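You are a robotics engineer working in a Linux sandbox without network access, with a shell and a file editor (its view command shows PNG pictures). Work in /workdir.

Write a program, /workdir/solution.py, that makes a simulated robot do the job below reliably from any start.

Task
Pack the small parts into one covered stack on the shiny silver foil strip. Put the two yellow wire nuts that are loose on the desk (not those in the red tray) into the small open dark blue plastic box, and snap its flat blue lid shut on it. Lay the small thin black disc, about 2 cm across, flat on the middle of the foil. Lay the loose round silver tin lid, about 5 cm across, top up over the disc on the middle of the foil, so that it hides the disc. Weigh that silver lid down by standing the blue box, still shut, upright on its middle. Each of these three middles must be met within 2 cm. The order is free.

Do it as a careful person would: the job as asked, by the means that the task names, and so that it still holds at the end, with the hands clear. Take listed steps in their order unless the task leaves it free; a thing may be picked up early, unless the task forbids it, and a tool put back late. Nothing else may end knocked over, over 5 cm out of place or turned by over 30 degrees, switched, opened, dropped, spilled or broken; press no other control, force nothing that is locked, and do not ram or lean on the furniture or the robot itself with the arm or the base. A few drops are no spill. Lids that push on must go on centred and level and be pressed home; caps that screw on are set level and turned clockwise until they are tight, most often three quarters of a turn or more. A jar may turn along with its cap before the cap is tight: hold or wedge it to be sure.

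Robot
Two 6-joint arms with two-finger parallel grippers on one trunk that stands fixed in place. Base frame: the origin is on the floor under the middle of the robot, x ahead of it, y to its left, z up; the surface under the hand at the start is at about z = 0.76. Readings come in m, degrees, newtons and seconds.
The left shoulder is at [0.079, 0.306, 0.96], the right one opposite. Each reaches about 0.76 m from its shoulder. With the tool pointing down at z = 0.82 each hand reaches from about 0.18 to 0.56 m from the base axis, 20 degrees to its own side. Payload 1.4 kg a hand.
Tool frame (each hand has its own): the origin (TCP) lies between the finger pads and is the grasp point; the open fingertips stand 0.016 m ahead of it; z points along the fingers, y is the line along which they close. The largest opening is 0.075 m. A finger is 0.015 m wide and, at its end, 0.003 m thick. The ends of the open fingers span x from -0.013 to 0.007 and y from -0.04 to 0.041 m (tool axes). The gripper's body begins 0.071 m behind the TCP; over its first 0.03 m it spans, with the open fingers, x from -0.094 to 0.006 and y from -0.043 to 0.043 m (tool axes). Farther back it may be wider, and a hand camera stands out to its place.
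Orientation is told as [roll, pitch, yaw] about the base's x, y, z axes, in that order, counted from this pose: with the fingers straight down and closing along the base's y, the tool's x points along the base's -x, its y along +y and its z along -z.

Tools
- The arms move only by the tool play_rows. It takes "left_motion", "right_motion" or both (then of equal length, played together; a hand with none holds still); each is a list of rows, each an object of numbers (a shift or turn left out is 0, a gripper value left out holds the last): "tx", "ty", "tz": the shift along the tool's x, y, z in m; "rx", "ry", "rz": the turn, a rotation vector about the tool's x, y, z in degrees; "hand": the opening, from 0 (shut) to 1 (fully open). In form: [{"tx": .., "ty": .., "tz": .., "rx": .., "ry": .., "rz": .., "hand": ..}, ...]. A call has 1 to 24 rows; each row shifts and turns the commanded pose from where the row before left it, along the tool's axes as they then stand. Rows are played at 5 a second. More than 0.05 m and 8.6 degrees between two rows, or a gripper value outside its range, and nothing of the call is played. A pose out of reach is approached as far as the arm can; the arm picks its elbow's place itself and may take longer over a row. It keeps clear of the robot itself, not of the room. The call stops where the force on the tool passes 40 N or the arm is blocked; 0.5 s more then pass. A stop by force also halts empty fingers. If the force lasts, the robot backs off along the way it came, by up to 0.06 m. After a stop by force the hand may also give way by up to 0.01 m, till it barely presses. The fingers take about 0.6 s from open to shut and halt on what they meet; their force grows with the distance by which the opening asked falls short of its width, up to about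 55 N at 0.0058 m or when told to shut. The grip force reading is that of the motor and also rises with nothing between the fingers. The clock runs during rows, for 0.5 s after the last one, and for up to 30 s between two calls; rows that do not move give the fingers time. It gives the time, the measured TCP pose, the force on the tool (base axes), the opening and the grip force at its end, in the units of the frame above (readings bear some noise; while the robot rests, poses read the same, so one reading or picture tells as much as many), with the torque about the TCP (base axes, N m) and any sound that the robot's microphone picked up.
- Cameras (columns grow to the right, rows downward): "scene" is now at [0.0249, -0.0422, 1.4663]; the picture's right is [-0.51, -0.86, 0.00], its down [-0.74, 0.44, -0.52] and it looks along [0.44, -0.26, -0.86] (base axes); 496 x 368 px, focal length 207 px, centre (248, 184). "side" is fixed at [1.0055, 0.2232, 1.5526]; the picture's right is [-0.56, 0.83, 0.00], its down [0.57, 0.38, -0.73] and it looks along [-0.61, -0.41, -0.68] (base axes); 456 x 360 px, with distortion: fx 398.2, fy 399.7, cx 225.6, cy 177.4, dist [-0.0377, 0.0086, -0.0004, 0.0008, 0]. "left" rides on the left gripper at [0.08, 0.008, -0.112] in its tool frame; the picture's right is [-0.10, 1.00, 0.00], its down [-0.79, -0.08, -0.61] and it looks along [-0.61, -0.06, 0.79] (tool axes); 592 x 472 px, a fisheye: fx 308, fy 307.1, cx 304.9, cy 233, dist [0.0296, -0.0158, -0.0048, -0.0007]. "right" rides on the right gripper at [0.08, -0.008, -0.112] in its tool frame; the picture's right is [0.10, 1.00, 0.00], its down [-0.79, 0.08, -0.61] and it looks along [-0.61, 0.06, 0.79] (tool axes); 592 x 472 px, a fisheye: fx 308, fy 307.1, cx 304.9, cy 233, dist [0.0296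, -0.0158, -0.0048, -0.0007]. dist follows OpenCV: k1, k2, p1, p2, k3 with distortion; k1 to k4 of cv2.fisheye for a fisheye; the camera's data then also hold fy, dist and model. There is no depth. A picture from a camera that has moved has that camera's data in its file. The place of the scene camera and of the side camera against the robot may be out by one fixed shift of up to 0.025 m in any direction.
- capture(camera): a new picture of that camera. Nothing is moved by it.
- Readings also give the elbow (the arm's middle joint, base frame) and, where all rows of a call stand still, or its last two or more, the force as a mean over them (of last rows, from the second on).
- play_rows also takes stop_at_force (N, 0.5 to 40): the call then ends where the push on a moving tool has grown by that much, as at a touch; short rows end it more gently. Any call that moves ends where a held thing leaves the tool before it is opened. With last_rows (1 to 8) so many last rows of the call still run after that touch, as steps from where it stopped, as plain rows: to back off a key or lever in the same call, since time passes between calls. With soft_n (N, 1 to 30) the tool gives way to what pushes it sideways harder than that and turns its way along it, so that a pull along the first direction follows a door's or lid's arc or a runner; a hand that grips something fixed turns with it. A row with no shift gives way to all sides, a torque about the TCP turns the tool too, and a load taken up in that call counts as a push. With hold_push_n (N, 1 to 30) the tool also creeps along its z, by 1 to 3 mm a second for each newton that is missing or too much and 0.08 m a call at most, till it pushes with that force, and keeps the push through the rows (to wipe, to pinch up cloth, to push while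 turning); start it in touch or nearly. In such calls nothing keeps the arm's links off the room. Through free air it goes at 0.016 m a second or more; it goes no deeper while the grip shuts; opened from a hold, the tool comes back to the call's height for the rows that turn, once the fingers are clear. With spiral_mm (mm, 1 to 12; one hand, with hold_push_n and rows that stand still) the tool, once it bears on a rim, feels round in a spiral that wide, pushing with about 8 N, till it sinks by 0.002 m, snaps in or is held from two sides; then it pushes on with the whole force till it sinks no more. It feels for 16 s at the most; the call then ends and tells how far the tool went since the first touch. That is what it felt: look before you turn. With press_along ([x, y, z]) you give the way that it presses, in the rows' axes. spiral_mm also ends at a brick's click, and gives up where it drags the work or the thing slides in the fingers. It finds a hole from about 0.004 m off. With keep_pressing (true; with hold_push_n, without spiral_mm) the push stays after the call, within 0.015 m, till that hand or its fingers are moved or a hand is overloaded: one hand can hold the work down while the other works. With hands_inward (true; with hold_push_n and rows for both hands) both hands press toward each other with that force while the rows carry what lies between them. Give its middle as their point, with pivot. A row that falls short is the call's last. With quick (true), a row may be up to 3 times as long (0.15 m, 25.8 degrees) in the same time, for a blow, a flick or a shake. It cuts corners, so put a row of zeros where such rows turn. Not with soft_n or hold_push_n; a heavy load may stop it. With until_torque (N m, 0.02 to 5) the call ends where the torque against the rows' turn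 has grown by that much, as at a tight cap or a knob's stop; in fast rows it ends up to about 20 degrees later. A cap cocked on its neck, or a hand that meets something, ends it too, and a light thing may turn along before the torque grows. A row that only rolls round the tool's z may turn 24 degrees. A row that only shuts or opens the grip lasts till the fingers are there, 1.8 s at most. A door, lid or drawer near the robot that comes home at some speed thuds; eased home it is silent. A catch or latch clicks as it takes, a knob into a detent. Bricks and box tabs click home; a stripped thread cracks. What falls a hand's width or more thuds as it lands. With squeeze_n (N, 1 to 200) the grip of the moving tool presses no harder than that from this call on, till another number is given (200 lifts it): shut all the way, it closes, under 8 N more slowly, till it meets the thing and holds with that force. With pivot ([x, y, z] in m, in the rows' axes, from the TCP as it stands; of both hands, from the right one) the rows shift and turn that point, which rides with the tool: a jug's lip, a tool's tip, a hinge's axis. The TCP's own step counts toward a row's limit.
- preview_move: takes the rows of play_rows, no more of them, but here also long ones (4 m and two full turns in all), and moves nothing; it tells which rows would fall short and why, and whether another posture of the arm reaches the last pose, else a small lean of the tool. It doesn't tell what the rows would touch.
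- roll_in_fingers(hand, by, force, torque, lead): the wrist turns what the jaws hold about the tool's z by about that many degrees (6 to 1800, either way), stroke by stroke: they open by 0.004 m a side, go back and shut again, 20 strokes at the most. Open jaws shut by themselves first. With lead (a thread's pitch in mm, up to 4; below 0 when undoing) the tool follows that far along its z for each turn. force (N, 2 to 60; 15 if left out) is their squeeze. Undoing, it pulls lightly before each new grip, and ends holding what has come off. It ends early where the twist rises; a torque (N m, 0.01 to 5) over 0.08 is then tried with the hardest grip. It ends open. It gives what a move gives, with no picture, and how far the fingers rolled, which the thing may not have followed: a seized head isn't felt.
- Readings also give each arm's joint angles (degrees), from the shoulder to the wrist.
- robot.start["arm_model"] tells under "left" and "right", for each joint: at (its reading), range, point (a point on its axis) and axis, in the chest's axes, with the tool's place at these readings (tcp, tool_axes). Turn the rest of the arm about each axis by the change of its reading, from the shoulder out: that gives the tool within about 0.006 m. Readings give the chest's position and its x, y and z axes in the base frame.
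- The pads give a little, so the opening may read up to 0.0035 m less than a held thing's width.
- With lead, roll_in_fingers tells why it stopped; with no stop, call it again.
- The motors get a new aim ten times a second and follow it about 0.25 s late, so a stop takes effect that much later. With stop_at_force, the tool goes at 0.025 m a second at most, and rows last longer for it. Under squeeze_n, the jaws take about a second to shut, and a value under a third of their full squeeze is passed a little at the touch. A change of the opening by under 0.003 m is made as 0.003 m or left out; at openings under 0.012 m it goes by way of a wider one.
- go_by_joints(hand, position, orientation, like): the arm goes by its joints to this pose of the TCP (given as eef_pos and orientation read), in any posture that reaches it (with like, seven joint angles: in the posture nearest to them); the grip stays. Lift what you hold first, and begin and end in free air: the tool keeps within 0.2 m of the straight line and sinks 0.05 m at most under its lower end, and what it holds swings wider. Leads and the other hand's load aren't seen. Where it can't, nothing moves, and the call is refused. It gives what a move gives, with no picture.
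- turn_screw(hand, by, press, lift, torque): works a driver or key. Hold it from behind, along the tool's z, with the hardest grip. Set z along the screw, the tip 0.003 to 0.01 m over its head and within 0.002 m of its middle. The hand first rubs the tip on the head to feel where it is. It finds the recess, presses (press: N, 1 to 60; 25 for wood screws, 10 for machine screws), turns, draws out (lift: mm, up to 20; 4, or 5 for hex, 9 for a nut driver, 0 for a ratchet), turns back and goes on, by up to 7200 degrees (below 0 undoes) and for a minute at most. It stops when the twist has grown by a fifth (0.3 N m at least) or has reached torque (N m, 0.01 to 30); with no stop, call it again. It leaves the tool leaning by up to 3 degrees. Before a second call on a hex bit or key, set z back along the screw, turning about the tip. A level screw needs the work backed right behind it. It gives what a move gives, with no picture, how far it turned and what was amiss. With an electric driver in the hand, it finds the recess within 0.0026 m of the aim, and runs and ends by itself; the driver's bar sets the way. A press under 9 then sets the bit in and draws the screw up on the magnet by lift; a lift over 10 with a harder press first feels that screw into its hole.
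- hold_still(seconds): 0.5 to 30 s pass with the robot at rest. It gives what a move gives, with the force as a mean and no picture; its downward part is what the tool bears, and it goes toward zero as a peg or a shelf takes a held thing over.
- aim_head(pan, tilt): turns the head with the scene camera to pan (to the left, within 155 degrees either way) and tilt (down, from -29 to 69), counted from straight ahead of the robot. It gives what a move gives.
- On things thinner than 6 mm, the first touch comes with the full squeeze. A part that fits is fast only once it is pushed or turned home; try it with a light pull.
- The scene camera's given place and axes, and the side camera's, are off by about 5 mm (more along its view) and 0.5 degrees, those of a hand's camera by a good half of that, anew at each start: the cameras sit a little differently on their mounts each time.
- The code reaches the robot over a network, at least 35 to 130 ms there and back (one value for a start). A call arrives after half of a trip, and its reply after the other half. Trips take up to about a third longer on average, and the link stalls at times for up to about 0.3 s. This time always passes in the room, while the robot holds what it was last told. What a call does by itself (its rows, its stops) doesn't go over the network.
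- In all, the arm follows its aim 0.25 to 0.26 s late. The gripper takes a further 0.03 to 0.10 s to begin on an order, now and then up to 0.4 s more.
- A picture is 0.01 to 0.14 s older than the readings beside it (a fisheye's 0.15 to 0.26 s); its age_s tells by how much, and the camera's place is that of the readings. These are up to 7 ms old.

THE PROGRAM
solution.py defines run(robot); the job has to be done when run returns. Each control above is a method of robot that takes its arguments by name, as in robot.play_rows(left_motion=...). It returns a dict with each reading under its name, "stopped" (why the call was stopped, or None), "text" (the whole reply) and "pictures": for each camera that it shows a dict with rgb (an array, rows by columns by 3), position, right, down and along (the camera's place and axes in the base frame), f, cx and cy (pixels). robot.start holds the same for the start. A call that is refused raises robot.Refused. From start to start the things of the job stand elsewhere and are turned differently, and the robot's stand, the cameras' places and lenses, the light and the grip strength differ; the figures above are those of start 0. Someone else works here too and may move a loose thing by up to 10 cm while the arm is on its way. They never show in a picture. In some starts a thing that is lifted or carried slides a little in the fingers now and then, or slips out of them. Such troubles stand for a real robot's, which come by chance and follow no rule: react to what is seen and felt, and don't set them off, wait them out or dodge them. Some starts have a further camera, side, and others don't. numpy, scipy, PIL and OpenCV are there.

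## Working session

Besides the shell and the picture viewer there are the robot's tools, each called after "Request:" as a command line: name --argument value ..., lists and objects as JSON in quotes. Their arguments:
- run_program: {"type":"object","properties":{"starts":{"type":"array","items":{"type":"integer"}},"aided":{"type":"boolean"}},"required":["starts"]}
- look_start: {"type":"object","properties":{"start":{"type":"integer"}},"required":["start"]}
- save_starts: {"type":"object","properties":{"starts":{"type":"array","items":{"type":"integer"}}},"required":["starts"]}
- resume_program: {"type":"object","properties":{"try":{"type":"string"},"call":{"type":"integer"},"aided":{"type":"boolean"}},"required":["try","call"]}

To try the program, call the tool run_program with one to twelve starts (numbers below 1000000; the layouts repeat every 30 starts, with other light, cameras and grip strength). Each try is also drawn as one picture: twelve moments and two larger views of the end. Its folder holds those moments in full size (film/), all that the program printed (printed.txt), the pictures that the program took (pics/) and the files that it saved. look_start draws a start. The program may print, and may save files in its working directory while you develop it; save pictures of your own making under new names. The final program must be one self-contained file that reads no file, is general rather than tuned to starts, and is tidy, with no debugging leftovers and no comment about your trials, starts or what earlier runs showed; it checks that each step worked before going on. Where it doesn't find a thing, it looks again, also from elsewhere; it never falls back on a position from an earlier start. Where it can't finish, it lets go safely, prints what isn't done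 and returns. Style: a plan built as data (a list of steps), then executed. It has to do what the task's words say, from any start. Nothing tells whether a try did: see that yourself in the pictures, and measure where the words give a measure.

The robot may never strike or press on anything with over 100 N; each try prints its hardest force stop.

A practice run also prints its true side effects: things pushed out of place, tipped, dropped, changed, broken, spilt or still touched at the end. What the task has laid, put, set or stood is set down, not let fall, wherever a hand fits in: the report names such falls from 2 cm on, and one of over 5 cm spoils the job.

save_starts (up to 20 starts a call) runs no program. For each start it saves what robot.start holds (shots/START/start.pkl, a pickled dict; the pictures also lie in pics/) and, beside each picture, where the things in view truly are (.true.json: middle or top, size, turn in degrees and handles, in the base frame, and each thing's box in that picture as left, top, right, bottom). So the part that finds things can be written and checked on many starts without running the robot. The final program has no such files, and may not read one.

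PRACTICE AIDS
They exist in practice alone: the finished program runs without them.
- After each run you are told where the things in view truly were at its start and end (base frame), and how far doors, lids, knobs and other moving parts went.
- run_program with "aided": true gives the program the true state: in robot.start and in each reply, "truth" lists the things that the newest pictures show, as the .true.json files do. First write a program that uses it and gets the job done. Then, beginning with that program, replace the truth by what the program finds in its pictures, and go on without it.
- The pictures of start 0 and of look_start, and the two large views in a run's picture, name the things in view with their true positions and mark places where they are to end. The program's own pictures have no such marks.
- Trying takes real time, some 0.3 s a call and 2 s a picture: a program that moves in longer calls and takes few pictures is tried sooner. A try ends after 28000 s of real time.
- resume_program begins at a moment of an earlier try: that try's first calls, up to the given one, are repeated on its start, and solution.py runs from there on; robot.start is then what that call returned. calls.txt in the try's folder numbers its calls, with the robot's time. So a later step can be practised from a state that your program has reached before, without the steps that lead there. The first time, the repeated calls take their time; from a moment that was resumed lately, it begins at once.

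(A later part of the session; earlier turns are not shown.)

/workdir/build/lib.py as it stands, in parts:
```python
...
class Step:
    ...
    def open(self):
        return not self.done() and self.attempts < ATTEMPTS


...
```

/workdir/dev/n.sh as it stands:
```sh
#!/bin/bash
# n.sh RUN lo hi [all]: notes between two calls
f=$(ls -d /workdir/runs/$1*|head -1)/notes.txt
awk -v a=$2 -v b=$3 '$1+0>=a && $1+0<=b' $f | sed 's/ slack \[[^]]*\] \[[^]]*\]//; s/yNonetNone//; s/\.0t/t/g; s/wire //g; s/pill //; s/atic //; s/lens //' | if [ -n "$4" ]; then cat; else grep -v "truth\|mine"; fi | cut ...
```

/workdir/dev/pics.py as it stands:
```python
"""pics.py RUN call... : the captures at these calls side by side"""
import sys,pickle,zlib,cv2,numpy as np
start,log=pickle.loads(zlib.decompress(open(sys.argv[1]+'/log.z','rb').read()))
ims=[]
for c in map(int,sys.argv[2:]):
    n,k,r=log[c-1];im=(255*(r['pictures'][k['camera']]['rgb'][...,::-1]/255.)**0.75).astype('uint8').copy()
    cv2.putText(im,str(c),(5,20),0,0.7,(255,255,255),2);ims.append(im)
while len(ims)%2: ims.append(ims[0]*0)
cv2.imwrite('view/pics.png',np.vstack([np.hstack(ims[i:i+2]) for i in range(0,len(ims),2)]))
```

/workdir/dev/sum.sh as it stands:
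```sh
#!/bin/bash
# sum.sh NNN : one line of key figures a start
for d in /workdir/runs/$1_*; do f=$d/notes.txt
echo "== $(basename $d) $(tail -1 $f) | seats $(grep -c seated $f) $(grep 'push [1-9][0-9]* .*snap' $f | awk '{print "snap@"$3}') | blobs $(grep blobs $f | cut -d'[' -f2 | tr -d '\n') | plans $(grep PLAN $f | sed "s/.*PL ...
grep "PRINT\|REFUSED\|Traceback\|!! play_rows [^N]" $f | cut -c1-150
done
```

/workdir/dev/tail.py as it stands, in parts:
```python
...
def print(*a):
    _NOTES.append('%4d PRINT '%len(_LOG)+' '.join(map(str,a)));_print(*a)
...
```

Request:
run_program --starts '[2,4,6,7,8,9,10,11,12,13]' --aided true

```text
start 2: the program ran to its end; ended at 333 s after 230 calls; force stops 0; side effects: none; picture: runs/020_start2/film.png
truly, at the start (base frame, m): yellow wire nut middle [0.378, 0.223, 0.769], turned 170.0 degrees; blue pill box middle [0.328, -0.029, 0.781], turned -90.0 degrees; yellow wire nut middle [0.308, 0.09, 0.769], turned -122.0 degrees; lens cap middle [0.253, 0.14, 0.763], turned -18.0 degrees; antistatic bag middle [0.234, -0.14, 0.767], its own corners [[0.213, -0.066, 0.761], [0.217, -0.214, 0.76], [0.254, -0.212, 0.771], [0.25, -0.067, 0.774]], 100% lying open; wide screw tin lid middle [0.22, -0.01, 0.765], turned -90.0 degrees; blue pill box lid middle [0.32, -0.18, 0.763], turned -90.0 degrees; black patch cable middle [0.433, 0.291, 0.763]; loyalty card middle [0.474, 0.064, 0.76], turned -101.0 degrees; desk display middle [0.516, 0.245, 0.81], turned -34.0 degrees; plastic vial middle [0.513, 0.158, 0.764], turned -86.0 degrees; screw bag middle [0.495, -0.111, 0.765], its own corners [[0.448, -0.125, 0.765], [0.509, -0.158, 0.764], [0.54, -0.099, 0.765], [0.481, -0.067, 0.766]], 100%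 lying open; white dimmer knob middle [0.542, -0.024, 0.814], turned to -0.0 degrees (shut 0.0, open 300.0); white dimmer middle [0.542, -0.024, 0.793], turned -82.0 degrees; narrow screw tin lid middle [0.25, 0.45, 0.793], turned -90.0 degrees; white metal box middle [0.543, -0.032, 0.78], turned -82.0 degrees
truly, at the end (base frame, m): yellow wire nut middle [0.244, -0.125, 0.783], turned 50.0 degrees; blue pill box middle [0.234, -0.134, 0.791], turned -135.0 degrees; yellow wire nut middle [0.226, -0.15, 0.783], turned -167.0 degrees; lens cap middle [0.234, -0.137, 0.764], turned 29.0 degrees; antistatic bag middle [0.235, -0.14, 0.762], its own corners [[0.212, -0.066, 0.765], [0.214, -0.213, 0.764], [0.253, -0.213, 0.767], [0.251, -0.066, 0.765]], 100% lying open; wide screw tin lid middle [0.234, -0.136, 0.765], turned -75.0 degrees; narrow screw tin lid middle [0.25, 0.45, 0.793], turned -90.0 degrees; narrow screw tin middle [0.25, 0.45, 0.777], turned -90.0 degrees; wide screw tin middle [0.353, 0.463, 0.779], turned -48.0 degrees; extension cord middle [0.47, -0.403, 0.764]; black patch cable middle [0.433, 0.291, 0.763]; patch cable plug middle [0.441, 0.525, 0.763], turned 165.0 degrees; blue pill box lid middle [0.234, -0.134, 0.815], turned -135.0 degrees; extension cord middle [0.51, -0.266, 0.766]; desk display middle [0.516, 0.245, 0.81], turned -34.0 degrees; extension cord socket middle [0.542, -0.494, 0.772], turned 20.0 degrees
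truly, parts that move: white dimmer knob turns from 0 (shut) to 300 (open) degrees: -0 at the start, -0 to -0 on the way, -0 at the end; clamp strap slides from 2 (shut) to 0 (open) mm: 0.1 at the start, 0.1 to 0.1 on the way, 0.1 at the end; second plate screw turns from 1080 (shut) to 0 (open) degrees: 1080 at the start, 1080 to 1080 on the way, 1080 at the end; near clamp screw turns from 720 (shut) to 0 (open) degrees: 0 at the start, 0 to 0 on the way, 0 at the end; first plate screw turns from 1080 (shut) to 0 (open) degrees: 1080 at the start, 1080 to 1080 on the way, 1080 at the end
Setback: the right arm was stopped: out of reach

start 4: the program ran to its end; ended at 317 s after 226 calls; force stops 0; side effects: none; picture: runs/020_start4/film.png
truly, at the start (base frame, m): yellow wire nut middle [0.334, 0.272, 0.769], turned 0.0 degrees; blue pill box middle [0.328, -0.079, 0.781], turned -90.0 degrees; yellow wire nut middle [0.383, 0.143, 0.769], turned 88.0 degrees; lens cap middle [0.374, -0.025, 0.763], turned -84.0 degrees; antistatic bag middle [0.234, -0.14, 0.767], its own corners [[0.213, -0.066, 0.761], [0.217, -0.214, 0.76], [0.254, -0.212, 0.771], [0.25, -0.067, 0.774]], 100% lying open; wide screw tin lid middle [0.22, -0.01, 0.765], turned -90.0 degrees; blue pill box lid middle [0.32, -0.18, 0.763], turned -90.0 degrees; screw bag middle [0.495, -0.111, 0.765], its own corners [[0.448, -0.125, 0.765], [0.509, -0.158, 0.764], [0.54, -0.099, 0.765], [0.481, -0.067, 0.766]], 100% lying open; black patch cable middle [0.433, 0.291, 0.763]; wide screw tin middle [0.357, 0.373, 0.779], turned 93.0 degrees; white dimmer knob middle [0.542, -0.024, 0.814], turned to -0.0 degrees (shut 0.0, open 300.0); loyalty card middle [0.474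, 0.064, 0.76], turned -101.0 degrees; desk display middle [0.516, 0.245, 0.81], turned -34.0 degrees; white dimmer middle [0.542, -0.024, 0.793], turned -82.0 degrees; plastic vial middle [0.513, 0.158, 0.764], turned -86.0 degrees; white metal box middle [0.543, -0.032, 0.78], turned -82.0 degrees
truly, at the end (base frame, m): yellow wire nut middle [0.229, -0.149, 0.783], turned -54.0 degrees; blue pill box middle [0.236, -0.136, 0.791], turned -135.0 degrees; yellow wire nut middle [0.246, -0.126, 0.783], turned -17.0 degrees; lens cap middle [0.232, -0.139, 0.764], turned -78.0 degrees; antistatic bag middle [0.235, -0.139, 0.762], its own corners [[0.21, -0.066, 0.765], [0.217, -0.213, 0.764], [0.256, -0.211, 0.766], [0.249, -0.065, 0.765]], 100% lying open; wide screw tin lid middle [0.235, -0.138, 0.765], turned -120.0 degrees; narrow screw tin lid middle [0.25, 0.45, 0.793], turned -90.0 degrees; narrow screw tin middle [0.25, 0.45, 0.777], turned -90.0 degrees; wide screw tin middle [0.357, 0.373, 0.779], turned 93.0 degrees; extension cord middle [0.47, -0.403, 0.764]; black patch cable middle [0.433, 0.291, 0.763]; patch cable plug middle [0.441, 0.525, 0.763], turned 165.0 degrees; blue pill box lid middle [0.236, -0.136, 0.815], turned -135.0 degrees; extension cord middle [0.51, -0.266, 0.766]; desk display middle [0.516, 0.245, 0.81], turned -34.0 degrees; extension cord socket middle [0.542, -0.494, 0.772], turned 20.0 degrees
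truly, parts that move: white dimmer knob turns from 0 (shut) to 300 (open) degrees: -0 at the start, -0 to -0 on the way, -0 at the end; clamp strap slides from 2 (shut) to 0 (open) mm: 0.1 at the start, 0.1 to 0.1 on the way, 0.1 at the end; second plate screw turns from 1080 (shut) to 0 (open) degrees: 1080 at the start, 1080 to 1080 on the way, 1080 at the end; near clamp screw turns from 720 (shut) to 0 (open) degrees: 0 at the start, 0 to 0 on the way, 0 at the end; first plate screw turns from 1080 (shut) to 0 (open) degrees: 1080 at the start, 1080 to 1080 on the way, 1080 at the end

start 6: the program ran to its end; ended at 556 s after 354 calls; force stops 0; side effects: none; picture: runs/020_start6/film.png
truly, at the start (base frame, m): yellow wire nut middle [0.283, 0.163, 0.769], turned -50.0 degrees; blue pill box middle [0.334, 0.011, 0.781], turned -90.0 degrees; yellow wire nut middle [0.229, 0.144, 0.769], turned -94.0 degrees; lens cap middle [0.311, 0.203, 0.763], turned -92.0 degrees; antistatic bag middle [0.234, -0.09, 0.767], its own corners [[0.213, -0.016, 0.761], [0.217, -0.164, 0.76], [0.254, -0.162, 0.771], [0.25, -0.017, 0.774]], 100% lying open; wide screw tin lid middle [0.22, 0.04, 0.765], turned -90.0 degrees; blue pill box lid middle [0.32, -0.13, 0.763], turned -90.0 degrees; loyalty card middle [0.474, 0.114, 0.76], turned -101.0 degrees; screw bag middle [0.495, -0.061, 0.765], its own corners [[0.448, -0.075, 0.765], [0.509, -0.108, 0.764], [0.54, -0.049, 0.765], [0.481, -0.017, 0.766]], 100% lying open; black patch cable middle [0.433, 0.341, 0.763]; plastic vial middle [0.513, 0.208, 0.764], turned -86.0 degrees; white dimmer knob middle [0.542, 0.026, 0.814], turned to -0.0 degrees (shut 0.0, open 300.0); desk display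 middle [0.516, 0.295, 0.81], turned -34.0 degrees; wide screw tin middle [0.221, 0.418, 0.779], turned -53.0 degrees; white dimmer middle [0.542, 0.026, 0.793], turned -82.0 degrees; clamp strap middle [0.552, -0.041, 0.785], slid to 0.0001 (shut 0.002, open 0.0)
truly, at the end (base frame, m): yellow wire nut middle [0.247, -0.097, 0.783], turned 14.0 degrees; blue pill box middle [0.234, -0.088, 0.791], turned -59.0 degrees; yellow wire nut middle [0.229, -0.073, 0.783], turned -108.0 degrees; lens cap middle [0.233, -0.078, 0.764], turned -113.0 degrees; antistatic bag middle [0.235, -0.086, 0.762], its own corners [[0.215, -0.012, 0.765], [0.213, -0.159, 0.765], [0.252, -0.159, 0.767], [0.254, -0.013, 0.766]], 100% lying open; wide screw tin lid middle [0.233, -0.085, 0.765], turned -130.0 degrees; wide screw tin middle [0.221, 0.418, 0.779], turned -53.0 degrees; narrow screw tin lid middle [0.25, 0.5, 0.793], turned -90.0 degrees; narrow screw tin middle [0.25, 0.5, 0.777], turned -90.0 degrees; black patch cable middle [0.433, 0.341, 0.763]; extension cord middle [0.47, -0.353, 0.764]; patch cable plug middle [0.441, 0.575, 0.763], turned 165.0 degrees; desk display middle [0.516, 0.295, 0.81], turned -34.0 degrees; extension cord socket middle [0.542, -0.444, 0.772], turned 20.0 degrees; blue pill box lid middle [0.234, -0.088, 0.815], turned -60.0 degrees; string light bundle middle [0.496, -0.612, 0.782], turned -78.0 degrees
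truly, parts that move: white dimmer knob turns from 0 (shut) to 300 (open) degrees: -0 at the start, -0 to -0 on the way, -0 at the end; clamp strap slides from 2 (shut) to 0 (open) mm: 0.1 at the start, 0.1 to 0.1 on the way, 0.1 at the end; near clamp screw turns from 720 (shut) to 0 (open) degrees: 0 at the start, 0 to 0 on the way, 0 at the end; first plate screw turns from 1080 (shut) to 0 (open) degrees: 1080 at the start, 1080 to 1080 on the way, 1080 at the end; second plate screw turns from 1080 (shut) to 0 (open) degrees: 1080 at the start, 1080 to 1080 on the way, 1080 at the end
Setback: the right arm was stopped: stopped in row 13 (right hand): the held thing left the tool; the commanded pose is now the measured one
Setback: the blue box is not where it was
Setback: the left arm was stopped: stopped in row 8 (left hand): the held thing left the tool; the commanded pose is now the measured one
Setback: the right arm was stopped: stopped in row 4 (right hand): the held thing left the tool; the commanded pose is now the measured one
Setback: the right arm was stopped: stopped in row 4 (right hand): the held thing left the tool; the commanded pose is now the measured one

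start 7: the program ran to its end; ended at 302 s after 220 calls; force stops 0; side effects: none; picture: runs/020_start7/film.png
truly, at the start (base frame, m): yellow wire nut middle [0.438, 0.01, 0.769], turned 149.0 degrees; blue pill box middle [0.313, -0.163, 0.781], turned -135.0 degrees; yellow wire nut middle [0.366, -0.088, 0.769], turned 156.0 degrees; lens cap middle [0.484, -0.129, 0.763], turned -153.0 degrees; antistatic bag middle [0.208, -0.194, 0.767], its own corners [[0.245, -0.126, 0.761], [0.144, -0.234, 0.76], [0.171, -0.259, 0.771], [0.271, -0.153, 0.774]], 100% lying open; wide screw tin lid middle [0.29, -0.092, 0.765], turned -135.0 degrees; blue pill box lid middle [0.24, -0.283, 0.763], turned -135.0 degrees; screw bag middle [0.413, -0.358, 0.765], its own corners [[0.37, -0.334, 0.765], [0.39, -0.401, 0.764], [0.453, -0.381, 0.765], [0.434, -0.316, 0.766]], 100% lying open; mounting screw middle [0.417, -0.35, 0.763], turned -39.0 degrees; mounting screw middle [0.413, -0.36, 0.763], turned -32.0 degrees; extension cord middle [0.314, -0.478, 0.766]; white dimmer knob middle [0.508, -0.33, 0.814], turned to -0.0 degrees (shut 0.0, open 300.0); long screwdriver middle [0.428, -0.455, 0.771], turned 22.0 degrees; white dimmer middle [0.508, -0.33, 0.793], turned -127.0 degrees; white metal box middle [0.503, -0.336, 0.78], turned -127.0 degrees; wire stripper middle [0.421, -0.493, 0.765], turned 23.0 degrees
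truly, at the end (base frame, m): yellow wire nut middle [0.216, -0.202, 0.783], turned 159.0 degrees; blue pill box middle [0.208, -0.19, 0.791], turned -76.0 degrees; yellow wire nut middle [0.207, -0.185, 0.779], turned 161.0 degrees; lens cap middle [0.21, -0.191, 0.764], turned 163.0 degrees; antistatic bag middle [0.211, -0.195, 0.762], its own corners [[0.246, -0.127, 0.766], [0.145, -0.233, 0.764], [0.173, -0.26, 0.766], [0.274, -0.154, 0.767]], 100% lying open; wide screw tin lid middle [0.207, -0.192, 0.765], turned 166.0 degrees; extension cord middle [0.314, -0.478, 0.766]; long screwdriver middle [0.428, -0.455, 0.771], turned 22.0 degrees; screw bag middle [0.413, -0.358, 0.765], its own corners [[0.37, -0.334, 0.765], [0.39, -0.401, 0.764], [0.453, -0.381, 0.765], [0.434, -0.316, 0.766]], 100% lying open; extension cord middle [0.189, -0.547, 0.764]; blue pill box lid middle [0.208, -0.19, 0.815], turned -76.0 degrees; wire stripper middle [0.421, -0.493, 0.765], turned 23.0 degrees; clamp strap middle [0.467, -0.383, 0.785], slid to 0.0001 (shut 0.002, open 0.0); wire stripper handle middle [0.408, -0.52, 0.765], turned to 0.0 degrees (shut 0.0, open 18.0); white dimmer knob middle [0.508, -0.33, 0.814], turned to -0.0 degrees (shut 0.0, open 300.0); spinner wheel middle [0.408, -0.572, 0.767], turned to -0.0 degrees (shut 0.0, open 360.0)
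truly, parts that move: white dimmer knob turns from 0 (shut) to 300 (open) degrees: -0 at the start, -0 to -0 on the way, -0 at the end; wire stripper handle turns from 0 (shut) to 18 (open) degrees: 0 at the start, 0 to 0 on the way, 0 at the end; near clamp screw turns from 720 (shut) to 0 (open) degrees: 0 at the start, 0 to 0 on the way, 0 at the end; clamp strap slides from 2 (shut) to 0 (open) mm: 0.1 at the start, 0.1 to 0.1 on the way, 0.1 at the end; second plate screw turns from 1080 (shut) to 0 (open) degrees: 1080 at the start, 1080 to 1080 on the way, 1080 at the end; first plate screw turns from 1080 (shut) to 0 (open) degrees: 1080 at the start, 1080 to 1080 on the way, 1080 at the end; spinner wheel turns from 0 (shut) to 360 (open) degrees: -0 at the start, -0 to -0 on the way, -0 at the end

start 8: the program ran to its end; ended at 368 s after 247 calls; force stops 0; side effects: none; picture: runs/020_start8/film.png
truly, at the start (base frame, m): yellow wire nut middle [0.381, -0.057, 0.769], turned -165.0 degrees; blue pill box middle [0.328, -0.161, 0.781], turned -135.0 degrees; yellow wire nut middle [0.32, -0.098, 0.769], turned -132.0 degrees; lens cap middle [0.357, 0.124, 0.763], turned 65.0 degrees; antistatic bag middle [0.208, -0.123, 0.767], its own corners [[0.245, -0.056, 0.761], [0.144, -0.163, 0.76], [0.171, -0.188, 0.771], [0.271, -0.083, 0.774]], 100% lying open; wide screw tin lid middle [0.29, -0.021, 0.765], turned -135.0 degrees; blue pill box lid middle [0.24, -0.212, 0.763], turned -135.0 degrees; screw bag middle [0.413, -0.287, 0.765], its own corners [[0.37, -0.264, 0.765], [0.389, -0.33, 0.764], [0.453, -0.31, 0.765], [0.434, -0.246, 0.766]], 100% lying open; mounting screw middle [0.413, -0.29, 0.763], turned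 -32.0 degrees; mounting screw middle [0.41, -0.299, 0.762], turned -27.0 degrees; mounting screw middle [0.417, -0.28, 0.763], turned -39.0 degrees; extension cord middle [0.314, -0.408, 0.766]; clamp strap middle [0.467, -0.313, 0.785], slid to 0.0001 (shut 0.002, open 0.0); white dimmer knob middle [0.508, -0.259, 0.814], turned to -0.0 degrees (shut 0.0, open 300.0); long screwdriver middle [0.428, -0.385, 0.771], turned 22.0 degrees; far clamp screw middle [0.477, -0.319, 0.787], turned to 0.0 degrees (shut 720.0, open 0.0)
truly, at the end (base frame, m): yellow wire nut middle [0.194, -0.124, 0.784], turned -179.0 degrees; blue pill box middle [0.209, -0.119, 0.792], turned -164.0 degrees; yellow wire nut middle [0.223, -0.116, 0.784], turned 108.0 degrees; lens cap middle [0.209, -0.12, 0.764], turned 82.0 degrees; antistatic bag middle [0.21, -0.122, 0.762], its own corners [[0.245, -0.054, 0.765], [0.144, -0.161, 0.765], [0.172, -0.187, 0.767], [0.273, -0.081, 0.765]], 100% lying open; wide screw tin lid middle [0.209, -0.121, 0.766], turned -162.0 degrees; extension cord middle [0.314, -0.408, 0.766]; long screwdriver middle [0.428, -0.385, 0.771], turned 22.0 degrees; extension cord middle [0.189, -0.476, 0.764]; wire stripper middle [0.421, -0.422, 0.765], turned 23.0 degrees; wire stripper handle middle [0.408, -0.449, 0.765], turned to 0.0 degrees (shut 0.0, open 18.0); spinner wheel middle [0.408, -0.501, 0.767], turned to -0.0 degrees (shut 0.0, open 360.0); fidget spinner middle [0.408, -0.501, 0.767], turned -31.0 degrees; mounting screw middle [0.41, -0.299, 0.762], turned -27.0 degrees; screw bag middle [0.413, -0.287, 0.765], its own corners [[0.37, -0.264, 0.765], [0.389, -0.33, 0.764], [0.453, -0.31, 0.765], [0.434, -0.246, 0.766]], 100% lying open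; mounting screw middle [0.413, -0.29, 0.763], turned -32.0 degrees
truly, parts that move: clamp strap slides from 2 (shut) to 0 (open) mm: 0.1 at the start, 0.1 to 0.1 on the way, 0.1 at the end; white dimmer knob turns from 0 (shut) to 300 (open) degrees: -0 at the start, -0 to -0 on the way, -0 at the end; far clamp screw turns from 720 (shut) to 0 (open) degrees: 0 at the start, 0 to 0 on the way, 0 at the end; wire stripper handle turns from 0 (shut) to 18 (open) degrees: 0 at the start, 0 to 0 on the way, 0 at the end; spinner wheel turns from 0 (shut) to 360 (open) degrees: -0 at the start, -0 to -0 on the way, -0 at the end; second plate screw turns from 1080 (shut) to 0 (open) degrees: 1080 at the start, 1080 to 1080 on the way, 1080 at the end; first plate screw turns from 1080 (shut) to 0 (open) degrees: 1080 at the start, 1080 to 1080 on the way, 1080 at the end; near clamp screw turns from 720 (shut) to 0 (open) degrees: 0 at the start, 0 to 0 on the way, 0 at the end
Setback: the blue box is not where it was

start 9: the program ran to its end; ended at 348 s after 233 calls; force stops 0; side effects: none; picture: runs/020_start9/film.png
truly, at the start (base frame, m): yellow wire nut middle [0.301, 0.054, 0.769], turned 164.0 degrees; blue pill box middle [0.368, 0.01, 0.781], turned -90.0 degrees; yellow wire nut middle [0.294, 0.121, 0.769], turned 6.0 degrees; lens cap middle [0.252, 0.139, 0.763], turned -76.0 degrees; antistatic bag middle [0.234, -0.09, 0.767], its own corners [[0.213, -0.016, 0.761], [0.217, -0.164, 0.76], [0.254, -0.162, 0.771], [0.25, -0.017, 0.774]], 100% lying open; wide screw tin lid middle [0.22, 0.04, 0.765], turned -90.0 degrees; blue pill box lid middle [0.32, -0.13, 0.763], turned -90.0 degrees; loyalty card middle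 [0.474, 0.114, 0.76], turned -101.0 degrees; black patch cable middle [0.433, 0.341, 0.763]; screw bag middle [0.495, -0.061, 0.765], its own corners [[0.448, -0.075, 0.765], [0.509, -0.108, 0.764], [0.54, -0.049, 0.765], [0.481, -0.017, 0.766]], 100% lying open; mounting screw middle [0.493, -0.053, 0.763], turned 6.0 degrees; plastic vial middle [0.513, 0.208, 0.764], turned -86.0 degrees; mounting screw middle [0.497, -0.063, 0.763], turned 13.0 degrees; mounting screw middle [0.502, -0.072, 0.762], turned 18.0 degrees; desk display middle [0.516, 0.295, 0.81], turned -34.0 degrees; white dimmer knob middle [0.542, 0.026, 0.814], turned to -0.0 degrees (shut 0.0, open 300.0)
truly, at the end (base frame, m): yellow wire nut middle [0.23, -0.079, 0.783], turned 149.0 degrees; blue pill box middle [0.236, -0.092, 0.791], turned -60.0 degrees; yellow wire nut middle [0.237, -0.101, 0.779], turned 13.0 degrees; lens cap middle [0.235, -0.089, 0.764], turned -92.0 degrees; antistatic bag middle [0.237, -0.089, 0.762], its own corners [[0.214, -0.016, 0.767], [0.218, -0.162, 0.764], [0.257, -0.161, 0.766], [0.253, -0.015, 0.767]], 100% lying open; wide screw tin lid middle [0.235, -0.09, 0.765], turned -150.0 degrees; narrow screw tin lid middle [0.25, 0.5, 0.793], turned -90.0 degrees; wide screw tin middle [0.332, 0.479, 0.779], turned 82.0 degrees; narrow screw tin middle [0.25, 0.5, 0.777], turned -90.0 degrees; black patch cable middle [0.433, 0.341, 0.763]; extension cord middle [0.47, -0.353, 0.764]; patch cable plug middle [0.441, 0.575, 0.763], turned 165.0 degrees; desk display middle [0.516, 0.295, 0.81], turned -34.0 degrees; extension cord socket middle [0.542, -0.444, 0.772], turned 20.0 degrees; blue pill box lid middle [0.236, -0.092, 0.815], turned -60.0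 degrees; string light bundle middle [0.496, -0.612, 0.782], turned -78.0 degrees
truly, parts that move: white dimmer knob turns from 0 (shut) to 300 (open) degrees: -0 at the start, -0 to -0 on the way, -0 at the end; near clamp screw turns from 720 (shut) to 0 (open) degrees: 0 at the start, 0 to 0 on the way, 0 at the end; clamp strap slides from 2 (shut) to 0 (open) mm: 0.1 at the start, 0.1 to 0.1 on the way, 0.1 at the end; second plate screw turns from 1080 (shut) to 0 (open) degrees: 1080 at the start, 1080 to 1080 on the way, 1080 at the end; first plate screw turns from 1080 (shut) to 0 (open) degrees: 1080 at the start, 1080 to 1080 on the way, 1080 at the end

start 10: the simulator could not run this start; take another

start 11: the program ran to its end; ended at 336 s after 239 calls; force stops 0; side effects: none; picture: runs/020_start11/film.png
truly, at the start (base frame, m): yellow wire nut middle [0.499, -0.021, 0.769], turned 95.0 degrees; blue pill box middle [0.383, -0.161, 0.781], turned -135.0 degrees; yellow wire nut middle [0.399, 0.007, 0.769], turned 146.0 degrees; lens cap middle [0.359, -0.066, 0.763], turned 24.0 degrees; antistatic bag middle [0.208, -0.123, 0.767], its own corners [[0.245, -0.056, 0.761], [0.144, -0.163, 0.76], [0.171, -0.188, 0.771], [0.271, -0.083, 0.774]], 100% lying open; wide screw tin lid middle [0.29, -0.021, 0.765], turned -135.0 degrees; white dimmer knob middle [0.508, -0.259, 0.814], turned to -0.0 degrees (shut 0.0, open 300.0); screw bag middle [0.413, -0.287, 0.765], its own corners [[0.37, -0.264, 0.765], [0.389, -0.33, 0.764], [0.453, -0.31, 0.765], [0.434, -0.246, 0.766]], 100% lying open; mounting screw middle [0.417, -0.28, 0.763], turned -39.0 degrees; mounting screw middle [0.413, -0.29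, 0.763], turned -32.0 degrees; mounting screw middle [0.41, -0.3, 0.762], turned -27.0 degrees; clamp strap middle [0.467, -0.313, 0.785], slid to 0.0001 (shut 0.002, open 0.0); blue pill box lid middle [0.24, -0.212, 0.763], turned -135.0 degrees; white dimmer middle [0.508, -0.259, 0.793], turned -127.0 degrees; long screwdriver middle [0.427, -0.385, 0.771], turned 22.0 degrees; white metal box middle [0.503, -0.265, 0.78], turned -127.0 degrees
truly, at the end (base frame, m): yellow wire nut middle [0.203, -0.125, 0.779], turned 129.0 degrees; blue pill box middle [0.206, -0.122, 0.791], turned -164.0 degrees; yellow wire nut middle [0.186, -0.127, 0.783], turned 117.0 degrees; lens cap middle [0.212, -0.118, 0.764], turned -3.0 degrees; antistatic bag middle [0.21, -0.124, 0.762], its own corners [[0.246, -0.056, 0.768], [0.144, -0.161, 0.763], [0.172, -0.189, 0.766], [0.274, -0.084, 0.767]], 100% lying open; wide screw tin lid middle [0.207, -0.125, 0.765], turned -164.0 degrees; extension cord middle [0.314, -0.408, 0.766]; long screwdriver middle [0.427, -0.385, 0.771], turned 22.0 degrees; extension cord middle [0.189, -0.476, 0.764]; wire stripper middle [0.421, -0.422, 0.765], turned 23.0 degrees; wire stripper handle middle [0.408, -0.449, 0.765], turned to 0.0 degrees (shut 0.0, open 18.0); spinner wheel middle [0.408, -0.501, 0.767], turned to -0.0 degrees (shut 0.0, open 360.0); fidget spinner middle [0.408, -0.501, 0.767], turned -31.0 degrees; screw bag middle [0.413, -0.287, 0.765], its own corners [[0.37, -0.264, 0.765], [0.389, -0.33, 0.764], [0.453, -0.31, 0.765], [0.434, -0.246, 0.766]], 100% lying open; blue wire spool middle [0.407, -0.551, 0.78], turned -135.0 degrees; cord label card middle [0.361, -0.564, 0.76], its own corners [[0.361, -0.515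, 0.76], [0.311, -0.558, 0.76], [0.36, -0.614, 0.76], [0.41, -0.57, 0.76]], 100% lying open
truly, parts that move: white dimmer knob turns from 0 (shut) to 300 (open) degrees: -0 at the start, -0 to -0 on the way, -0 at the end; clamp strap slides from 2 (shut) to 0 (open) mm: 0.1 at the start, 0.1 to 0.1 on the way, 0.1 at the end; wire stripper handle turns from 0 (shut) to 18 (open) degrees: 0 at the start, 0 to 0 on the way, 0 at the end; spinner wheel turns from 0 (shut) to 360 (open) degrees: -0 at the start, -0 to -0 on the way, -0 at the end; second plate screw turns from 1080 (shut) to 0 (open) degrees: 1080 at the start, 1080 to 1080 on the way, 1080 at the end; first plate screw turns from 1080 (shut) to 0 (open) degrees: 1080 at the start, 1080 to 1080 on the way, 1080 at the end; near clamp screw turns from 720 (shut) to 0 (open) degrees: 0 at the start, 0 to 0 on the way, 0 at the end; far clamp screw turns from 720 (shut) to 0 (open) degrees: 0 at the start, 0 to 0 on the way, 0 at the end
Setback: the black disc is not where it was

start 12: the program ran to its end; ended at 629 s after 351 calls; force stops 0; side effects: blue box tipped; blue box was dropped, not set down; picture: runs/020_start12/film.png
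truly, at the start (base frame, m): yellow wire nut middle [0.263, 0.214, 0.769], turned -121.0 degrees; blue pill box middle [0.379, -0.081, 0.781], turned -90.0 degrees; yellow wire nut middle [0.328, 0.127, 0.769], turned -25.0 degrees; lens cap middle [0.214, 0.143, 0.763], turned 71.0 degrees; antistatic bag middle [0.234, -0.14, 0.767], its own corners [[0.213, -0.066, 0.761], [0.217, -0.214, 0.76], [0.254, -0.212, 0.771], [0.25, -0.067, 0.774]], 100% lying open; wide screw tin lid middle [0.22, -0.01, 0.765], turned -90.0 degrees; blue pill box lid middle [0.32, -0.18, 0.763], turned -90.0 degrees; black patch cable middle [0.433, 0.291, 0.763]; loyalty card middle [0.474, 0.064, 0.76], turned -101.0 degrees; desk display middle [0.516, 0.245, 0.81], turned -34.0 degrees; plastic vial middle [0.513, 0.158, 0.764], turned -86.0 degrees; patch cable plug middle [0.561, 0.171, 0.763], turned 86.0 degrees; white dimmer knob middle [0.542, -0.024, 0.814], turned to -0.0 degrees (shut 0.0, open 300.0); narrow screw tin lid middle [0.25, 0.45, 0.793], turned -90.0 degrees; screw bag middle [0.495, -0.111, 0.765], its own corners [[0.448, -0.125, 0.765], [0.509, -0.158, 0.764], [0.54, -0.099, 0.765], [0.481, -0.067, 0.766]], 100% lying open; white dimmer middle [0.542, -0.024, 0.793], turned -82.0 degrees
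truly, at the end (base frame, m): yellow wire nut middle [0.195, 0.228, 0.765], turned 68.0 degrees; blue pill box middle [0.221, 0.368, 0.775], turned -106.0 degrees; yellow wire nut middle [0.147, 0.273, 0.765], turned -48.0 degrees; lens cap middle [0.236, -0.137, 0.764], turned 82.0 degrees; antistatic bag middle [0.236, -0.137, 0.762], its own corners [[0.214, -0.063, 0.765], [0.215, -0.21, 0.765], [0.254, -0.21, 0.767], [0.253, -0.064, 0.766]], 100% lying open; wide screw tin lid middle [0.235, -0.136, 0.765], turned -90.0 degrees; narrow screw tin lid middle [0.25, 0.45, 0.793], turned -90.0 degrees; narrow screw tin middle [0.25, 0.45, 0.777], turned -90.0 degrees; wide screw tin middle [0.345, 0.477, 0.779], turned 118.0 degrees; black patch cable middle [0.433, 0.291, 0.763]; extension cord middle [0.47, -0.403, 0.764]; patch cable plug middle [0.441, 0.525, 0.763], turned 165.0 degrees; blue pill box lid middle [0.32, -0.18, 0.763], turned -90.0 degrees; desk display middle [0.516, 0.245, 0.81], turned -34.0 degrees; extension cord middle [0.51, -0.266, 0.766]; extension cord socket middle [0.542, -0.494, 0.772], turned 20.0 degrees
truly, parts that move: white dimmer knob turns from 0 (shut) to 300 (open) degrees: -0 at the start, -0 to -0 on the way, -0 at the end; clamp strap slides from 2 (shut) to 0 (open) mm: 0.1 at the start, 0.1 to 0.1 on the way, 0.1 at the end; second plate screw turns from 1080 (shut) to 0 (open) degrees: 1080 at the start, 1080 to 1080 on the way, 1080 at the end; near clamp screw turns from 720 (shut) to 0 (open) degrees: 0 at the start, 0 to 0 on the way, 0 at the end; first plate screw turns from 1080 (shut) to 0 (open) degrees: 1080 at the start, 1080 to 1080 on the way, 1080 at the end; far clamp screw turns from 720 (shut)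 to 0 (open) degrees: 0 at the start, 0 to 0 on the way, 0 at the end
Setback: the blue box is not where it was
Setback: the blue box was not found
Setback: the blue box was not found
Setback: the blue box was not found
Setback: the blue box was not found
Not done: the second wire nut is not in its place
Not done: the blue lid is not in its place
Not done: the blue box is not in its place

start 13: the program ran to its end; ended at 150 s after 156 calls; force stops 0; side effects: yellow wire nut is still touched; picture: runs/020_start13/film.png
truly, at the start (base frame, m): yellow wire nut middle [0.421, 0.11, 0.769], turned 53.0 degrees; blue pill box middle [0.317, -0.071, 0.781], turned -135.0 degrees; yellow wire nut middle [0.334, 0.004, 0.769], turned 61.0 degrees; lens cap middle [0.431, -0.003, 0.763], turned 141.0 degrees; antistatic bag middle [0.208, -0.123, 0.767], its own corners [[0.245, -0.056, 0.761], [0.144, -0.163, 0.76], [0.171, -0.188, 0.771], [0.271, -0.083, 0.774]], 100% lying open; wide screw tin lid middle [0.29, -0.021, 0.765], turned -135.0 degrees; screw bag middle [0.413, -0.287, 0.765], its own corners [[0.37, -0.264, 0.765], [0.389, -0.33, 0.764], [0.453, -0.31, 0.765], [0.434, -0.246, 0.766]], 100% lying open; mounting screw middle [0.413, -0.29, 0.763], turned -32.0 degrees; mounting screw middle [0.417, -0.28, 0.763], turned -39.0 degrees; blue pill box lid middle [0.24, -0.212, 0.763], turned -135.0 degrees; white dimmer knob middle [0.508, -0.259, 0.814], turned to -0.0 degrees (shut 0.0, open 300.0); clamp strap middle [0.467, -0.313, 0.785], slid to 0.0001 (shut 0.002, open 0.0); long screwdriver middle [0.428, -0.385, 0.771], turned 22.0 degrees; white dimmer middle [0.508, -0.259, 0.793], turned -127.0 degrees; extension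 cord middle [0.314, -0.408, 0.766]; white metal box middle [0.503, -0.265, 0.78], turned -127.0 degrees
truly, at the end (base frame, m): yellow wire nut middle [0.369, -0.083, 0.778], turned 69.0 degrees; blue pill box middle [0.317, -0.071, 0.781], turned -135.0 degrees; yellow wire nut middle [0.334, 0.004, 0.769], turned 61.0 degrees; lens cap middle [0.431, -0.003, 0.763], turned 141.0 degrees; antistatic bag middle [0.208, -0.123, 0.767], its own corners [[0.245, -0.056, 0.761], [0.144, -0.163, 0.76], [0.171, -0.188, 0.771], [0.271, -0.083, 0.774]], 100% lying open; wide screw tin lid middle [0.29, -0.021, 0.765], turned -135.0 degrees; loyalty card middle [0.522, -0.148, 0.76], turned -146.0 degrees; blue pill box lid middle [0.24, -0.212, 0.763], turned -135.0 degrees; mounting screw middle [0.417, -0.28, 0.763], turned -39.0 degrees; screw bag middle [0.413, -0.287, 0.765], its own corners [[0.37, -0.264, 0.765], [0.389, -0.33, 0.764], [0.453, -0.31, 0.765], [0.434, -0.246, 0.766]], 100% lying open; extension cord middle [0.314, -0.408, 0.766]; mounting screw middle [0.413, -0.29, 0.763], turned -32.0 degrees; mounting screw middle [0.41, -0.299, 0.762], turned -27.0 degrees; white dimmer middle [0.508, -0.259, 0.793], turned -127.0 degrees; white dimmer knob middle [0.508, -0.259, 0.814], turned to -0.0 degrees (shut 0.0, open 300.0); white metal box middle [0.503, -0.265, 0.78], turned -127.0 degrees
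truly, parts that move: white dimmer knob turns from 0 (shut) to 300 (open) degrees: -0 at the start, -0 to -0 on the way, -0 at the end; clamp strap slides from 2 (shut) to 0 (open) mm: 0.1 at the start, 0.1 to 0.1 on the way, 0.1 at the end; wire stripper handle turns from 0 (shut) to 18 (open) degrees: 0 at the start, 0 to 0 on the way, 0 at the end; spinner wheel turns from 0 (shut) to 360 (open) degrees: -0 at the start, -0 to -0 on the way, -0 at the end; second plate screw turns from 1080 (shut) to 0 (open) degrees: 1080 at the start, 1080 to 1080 on the way, 1080 at the end; first plate screw turns from 1080 (shut) to 0 (open) degrees: 1080 at the start, 1080 to 1080 on the way, 1080 at the end; near clamp screw turns from 720 (shut) to 0 (open) degrees: 0 at the start, 0 to 0 on the way, 0 at the end; far clamp screw turns from 720 (shut) to 0 (open) degrees: 0 at the start, 0 to 0 on the way, 0 at the end
here
Setback: the left arm has no way there
Setback: the left arm has no way there
Setback: the left arm has no way there
Setback: the left arm has no way there
Setback: the left arm has no way there
Setback: the left arm has no way there
Setback: the left arm has no way there
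Setback: the left arm has no way there
Setback: the left arm has no way there
Setback: the left arm has no way there
Setback: the left arm has no way there
Setback: the left arm has no way there
Setback: the left arm has no way there
Setback: the left arm has no way there
Setback: the left arm has no way there
Setback: the left arm has no way there
Setback: the left arm has no way there
Setback: the left arm has no way there
Setback: the left arm has no way there
Setback: the left arm has no way there
Setback: the left arm has no way there
Setback: the left arm has no way there
Setback: the left arm has no way there
Setback: the left arm has no way there
Setback: the left arm has no way there
Setback: the left arm has no way there
Setback: the left arm has no way there
Setback: the left arm has no way there
Setback: the left arm has no way there
Setback: the left arm has no way there
Setback: the left arm has no way there
Setback: the left arm has no way there
Setback: the left arm has no way there
Setback: the left arm has no way there
Setback: the left arm has no way there
Setback: the left arm has no way there
Setback: the left arm has no way there
Setback: the left arm has no way there
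Setback: the left arm has no way there
Setback: the left arm has no way there
Setback: the left arm has no way there
Setback: the left arm has no way there
Setback: the left arm has no way there
Setback: the left arm has no way there
Setback: the left arm has no way there
Setback: the left arm has no way there
Setback: the left arm has no way there
Setback: the left arm has no way there
Setback: the left arm has no way there
Setback: the left arm has no way there
Setback: the left arm has no way there
Setback: the left arm has no way there
Setback: the left arm has no way there
Setback: the left arm has no way there
Setback: the left arm has no way there
Setback: the left arm has no way there
Setback: the left arm has no way there
Not done: the first wire nut is not in its place
Not done: the second wire nut is not in its place
Not done: the blue lid is not in its place
Not done: the black disc is not in its place
Not done: the tin lid is not in its place
Not done: the blue box is not in its place
```

```bash
cd /workdir; dev/sum.sh 020 | grep -v "no way there\|Not done" | cut -c1-260; ./dev/n.sh 020_start12 90 140 a | cut -c1-210
```

```text
== 020_start10  | seats   | blobs  | plans 
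== 020_start11  239 real 1059 cpu 89 | seats 1 snap@16 | blobs 105]111 183] | plans n:r0(0.0) n:r12(0.8) lid:r0(0.1) disc:r0(0.0) disc:r0(0.0) tin:r0(0.0) box:r0(0.1) 
 158 PRINT Setback: the black disc is not where it was
== 020_start12  351 real 1409 cpu 107 | seats 0  | blobs   1 172] | plans n:r12(0.8) n:l0(0.0) disc:l0(0.1) tin:r-12(1.9) 
 127 PRINT Setback: the blue box is not where it was
 215 PRINT Setback: the blue box was not found
 300 PRINT Setback: the blue box was not found
 300 PRINT Setback: the blue box was not found
 350 PRINT Setback: the blue box was not found
== 020_start13  156 real 221 cpu 29 | seats 0  | blobs  | plans n:l0(0.0) 
== 020_start2  230 real 1037 cpu 90 | seats 1 snap@16 | blobs 79] 3  0 98 84] | plans n:l0(0.0) n:l0(0.0) lid:r0(0.4) disc:r0(0.4) tin:r-24(3.3) tin:r0(1.2) box:r0(0.2) 
 182 PRINT Setback: the right arm was stopped: out of reach
== 020_start4  226 real 1010 cpu 92 | seats 1 snap@16 | blobs 87] 0  3 95 94] | plans n:l0(0.0) n:l0(0.0) lid:r0(0.4) disc:r0(0.0) tin:r-12(1.9) box:r0(0.3) 
== 020_start6  354 real 1425 cpu 105 | seats 1 snap@16 | blobs 86]110  88] | plans n:l0(0.0) n:l0(0.0) lid:r0(0.3) lid:r0(0.3) disc:l0(0.0) tin:l0(1.2) tin:r0(0.1) tin:r0(0.0) tin:l0(0.0) box:l0(0.2) 
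 141 !! play_rows stopped in row 13 (right hand): the held thing left the tool; the commanded pose is now the measured one None
 141 PRINT Setback: the right arm was stopped: stopped in row 13 (right hand): the held thing left the tool; the commanded pose is now the measured on
 169 PRINT Setback: the blue box is not where it was
 240 !! play_rows stopped in row 8 (left hand): the held thing left the tool; the commanded pose is now the measured one None
 240 PRINT Setback: the left arm was stopped: stopped in row 8 (left hand): the held thing left the tool; the commanded pose is now the measured one
 265 !! play_rows stopped in row 4 (right hand): the held thing left the tool; the commanded pose is now the measured one None
 265 PRINT Setback: the right arm was stopped: stopped in row 4 (right hand): the held thing left the tool; the commanded pose is now the measured one
 288 !! play_rows stopped in row 4 (right hand): the held thing left the tool; the commanded pose is now the measured one None
 288 PRINT Setback: the right arm was stopped: stopped in row 4 (right hand): the held thing left the tool; the commanded pose is now the measured one
== 020_start7  220 real 995 cpu 88 | seats 1 snap@16 | blobs   2   0 111]  2 111 194] | plans n:r0(0.6) n:r0(0.0) lid:r0(0.2) disc:r0(0.3) tin:r0(0.2) box:r0(1.4) 
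== 020_start8  247 real 1128 cpu 93 | seats 1 snap@16 | blobs   6 106]  6 110 112] | plans n:r0(0.0) n:r0(0.5) lid:r0(0.1) disc:l0(0.0) tin:r0(0.0) box:r0(0.1) 
  85 PRINT Setback: the blue box is not where it was
== 020_start9  233 real 1072 cpu 98 | seats 1 snap@16 | blobs 84]189  84] | plans n:l0(0.0) n:l0(0.0) lid:r0(0.3) disc:l0(0.0) tin:l0(1.3) box:l0(0.3) 
  92 lowered err [-0.5 -0.0 -0.3] [0.08 -0.08] F [-3.8, -3.4, 0.6]
  94 lowered err [0.4 1.8 -0.1] [0.20 -0.04] F [2.7, 1.6, -0.9]
  95 grip 0.0122 -> 0.0119
  96 grip 0 -> 0.0
 100 look right [380 -28 820][90 0] box:0.84 lid:0.9
 100      truth nut[263 214 769]y-121t0 box[379 -81 781]y-90t0 nut[380 -87 769]y-1t96 cap[214 143 763]y71t0 bag[234 -140 767]  tin lid[220 -10 765]y-90t0
 100      mine  box[379.7 -82.3 760.0]y90.2 lid[221.3 -12.4 760.0]y0.0 
 100 blobs [  1 172]
 102 grip 0.031 -> 0.0309
 104 PLAN second nut Inside ('left', '[263 212 770][-30 0]', 0.011, 0.0)
 107 look left [263 212 820][-30 0] lid:0.98 disc:0.97 second:0.98
 107      truth nut[263 214 769]y-121t0 box[379 -81 781]y-90t0 nut[380 -87 769]y-1t96 cap[214 143 763]y71t0 bag[234 -140 767]  tin lid[220 -10 765]y-90t0  box lid[320 -180 763]y-90t0
 107      mine  lid[220.7 -11.6 760.0]y0.0 disc[214.0 141.3 760.0]y0.0 nut[262.7 212.3 760.0]y0.0 
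 109 lowered err [-0.0 -0.0 -1.3] [-0.12 -0.05] F [-1.2, 0.8, 2.8]
 110 grip 0 -> 0.0082
 111 release [380 -68 789][0 12] 1.6
 115 look left [410 -82 818][0 24] box:0.87
 115      truth nut[409 -82 821]y-91t24 box[379 -81 781]y-90t0 nut[380 -87 769]y-1t96 cap[214 143 763]y71t0 bag[234 -140 767]  tin lid[220 -10 765]y-90t0  box lid[320 -180 763]y-90t0
 115      mine  box[379.1 -82.6 760.0]y90.3 hold [-4.7 0.0 23.3][-0.0 179.6 0.4]
 116 release [379 -68 789][0 12] 1.6
 119 lowered err [0.5 -0.2 1.2] [-0.04 -0.11] F [-0.3, 0.8, 1.5]
 121 lowered err [-0.4 1.0 -0.3] [-0.12 -0.25] F [-3.5, 4.3, 0.2]
 122 grip 0.0122 -> 0.0122
 123 grip 0 -> 0.0003
 127 look left [406 -35 825][60 0] box:0.0?
 127      truth nut[407 -31 807]y-41t12 box[417 -42 816]y-30t12 nut[424 -42 803]y13t95 cap[214 143 763]y71t0 bag[234 -140 767]  tin lid[220 -10 765]y-90t0
 127      mine   
 127 PRINT Setback: the blue box is not where it was
 128 grip 0.075 -> 0.0748
 133 look right [408 -74 872][17 0] 
 133      truth nut[273 401 947]y-101t12 box[269 386 956]y-90t12 nut[272 381 942]y-10t95 cap[214 143 763]y71t0 bag[234 -140 767]  tin lid[220 -10 765]y-90t0
 133      mine   
 134 !! play_rows None thud
 136 look right [385 -64 870][72 0] lid:0.96 disc:0.9 foil:0.88
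 136      truth nut[195 228 765]y68t96 box[221 368 775]y-106t90 nut[147 273 765]y-48t96 cap[214 143 763]y71t0 bag[234 -140 767]  tin lid[220 -10 765]y-90t0  box lid[320 -180 763]y-90t0
 136      mine  lid[221.1 -12.3 760.0]y0.0 disc[214.1 141.1 760.0]y0.0 foil[237.4 -142.6 760.0]y92.1 
 139 look right [395 -95 870][-38 0] lid:0.91 foil:0.88
 139      truth nut[195 228 765]y68t96 box[221 368 775]y-106t90 nut[147 273 765]y-48t96 cap[214 143 763]y71t0 bag[234 -140 767]  tin lid[220 -10 765]y-90t0  box lid[320 -180 763]y-90t0
 139      mine  lid[321.1 -182.4 760.0]y90.0 foil[236.2 -139.9 760.0]y92.1 
 139 search blue box 3 False Falsetail: cannot open '/workdir/runs/020_start10/notes.txt' for reading: No such file or directory
grep: /workdir/runs/020_start10/notes.txt: No such file or directory
grep: /workdir/runs/020_start10/notes.txt: No such file or directory
grep: /workdir/runs/020_start10/notes.txt: No such file or directory
grep: /workdir/runs/020_start10/notes.txt: No such file or directory
grep: /workdir/runs/020_start10/notes.txt: No such file or directory
```

```bash
cd /workdir && python3 dev/pics.py runs/020_start12 115 127 && python3 - <<'E'
import pickle,zlib,re
start,log=pickle.loads(zlib.decompress(open('/workdir/runs/020_start12/log.z','rb').read()))
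for i in range(107,127):
    n,k,r=log[i]
    if isinstance(r,dict) and n!='capture' and 'left_eef_pos' in r:
        print(i+1,n,[len(v) if isinstance(v,list) else v for v in k.values()],r['left_eef_pos'],r['left_orientation'],r['left_force'],r['left_gripper_width'],r['left_gripper_force'])
E
```

```text
108 play_rows [2] [0.2616, 0.2172, 0.8357] [1.2, 1.5, -32.7] [-2.6, 0.7, -0.7] 0.0309 0.0
109 play_rows [6] [0.2623, 0.2166, 0.785] [1.4, 1.3, -32.7] [-1.2, 0.8, 2.8] 0.0309 0.0
110 play_rows [1, 10] [0.2613, 0.2178, 0.7837] [1.5, 1.6, -32.9] [0.8, 0.0, 1.4] 0.0082 21.3
112 play_rows [2] [0.2635, 0.2165, 0.7961] [1.4, 1.1, -32.6] [0.8, -0.6, -3.4] 0.0082 21.5
113 play_rows [20] [0.4016, -0.0836, 0.8364] [1.7, -24.8, -2.5] [1.7, -0.7, 1.9] 0.0082 21.2
114 hold_still [0.5] [0.4015, -0.0835, 0.8362] [1.7, -24.8, -2.5] [0.8, 0.5, 1.3] 0.0082 20.9
117 play_rows [2] [0.4039, -0.0817, 0.8402] [1.9, -24.7, -2.3] [0.5, -1.6, -0.8] 0.0082 21.2
118 play_rows [4] [0.3762, -0.0666, 0.8394] [1.5, -12.8, -2.3] [-5.2, 4.0, -0.3] 0.0082 21.3
119 play_rows [4] [0.3766, -0.0676, 0.8199] [1.3, -12.5, -2.1] [-0.3, 0.8, 1.5] 0.0082 21.3
120 play_rows [3] [0.3761, -0.0679, 0.8079] [1.3, -12.7, -2.0] [0.0, -1.2, 2.3] 0.0082 21.1
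121 play_rows [2] [0.3749, -0.0676, 0.8064] [1.8, -12.4, -2.5] [-3.5, 4.3, 0.2] 0.0082 21.4
122 play_rows [1] [0.375, -0.0675, 0.8065] [1.9, -12.5, -2.5] [-1.7, 1.4, 0.3] 0.0122 0.1
123 play_rows [1] [0.3754, -0.0677, 0.8054] [1.7, -12.7, -2.4] [2.6, -2.7, 1.5] 0.0003 0.0
124 play_rows [4] [0.3752, -0.0663, 0.8352] [2.0, -12.4, -2.4] [-0.9, 2.2, -2.6] 0.0003 0.0
125 play_rows [14] [0.4056, -0.0358, 0.8396] [0.6, -1.3, 57.8] [4.5, -3.8, -1.3] 0.0003 0.1
126 hold_still [0.5] [0.4056, -0.0357, 0.8396] [0.6, -1.3, 57.8] [4.9, -4.7, 0.0] 0.0003 0.1
```

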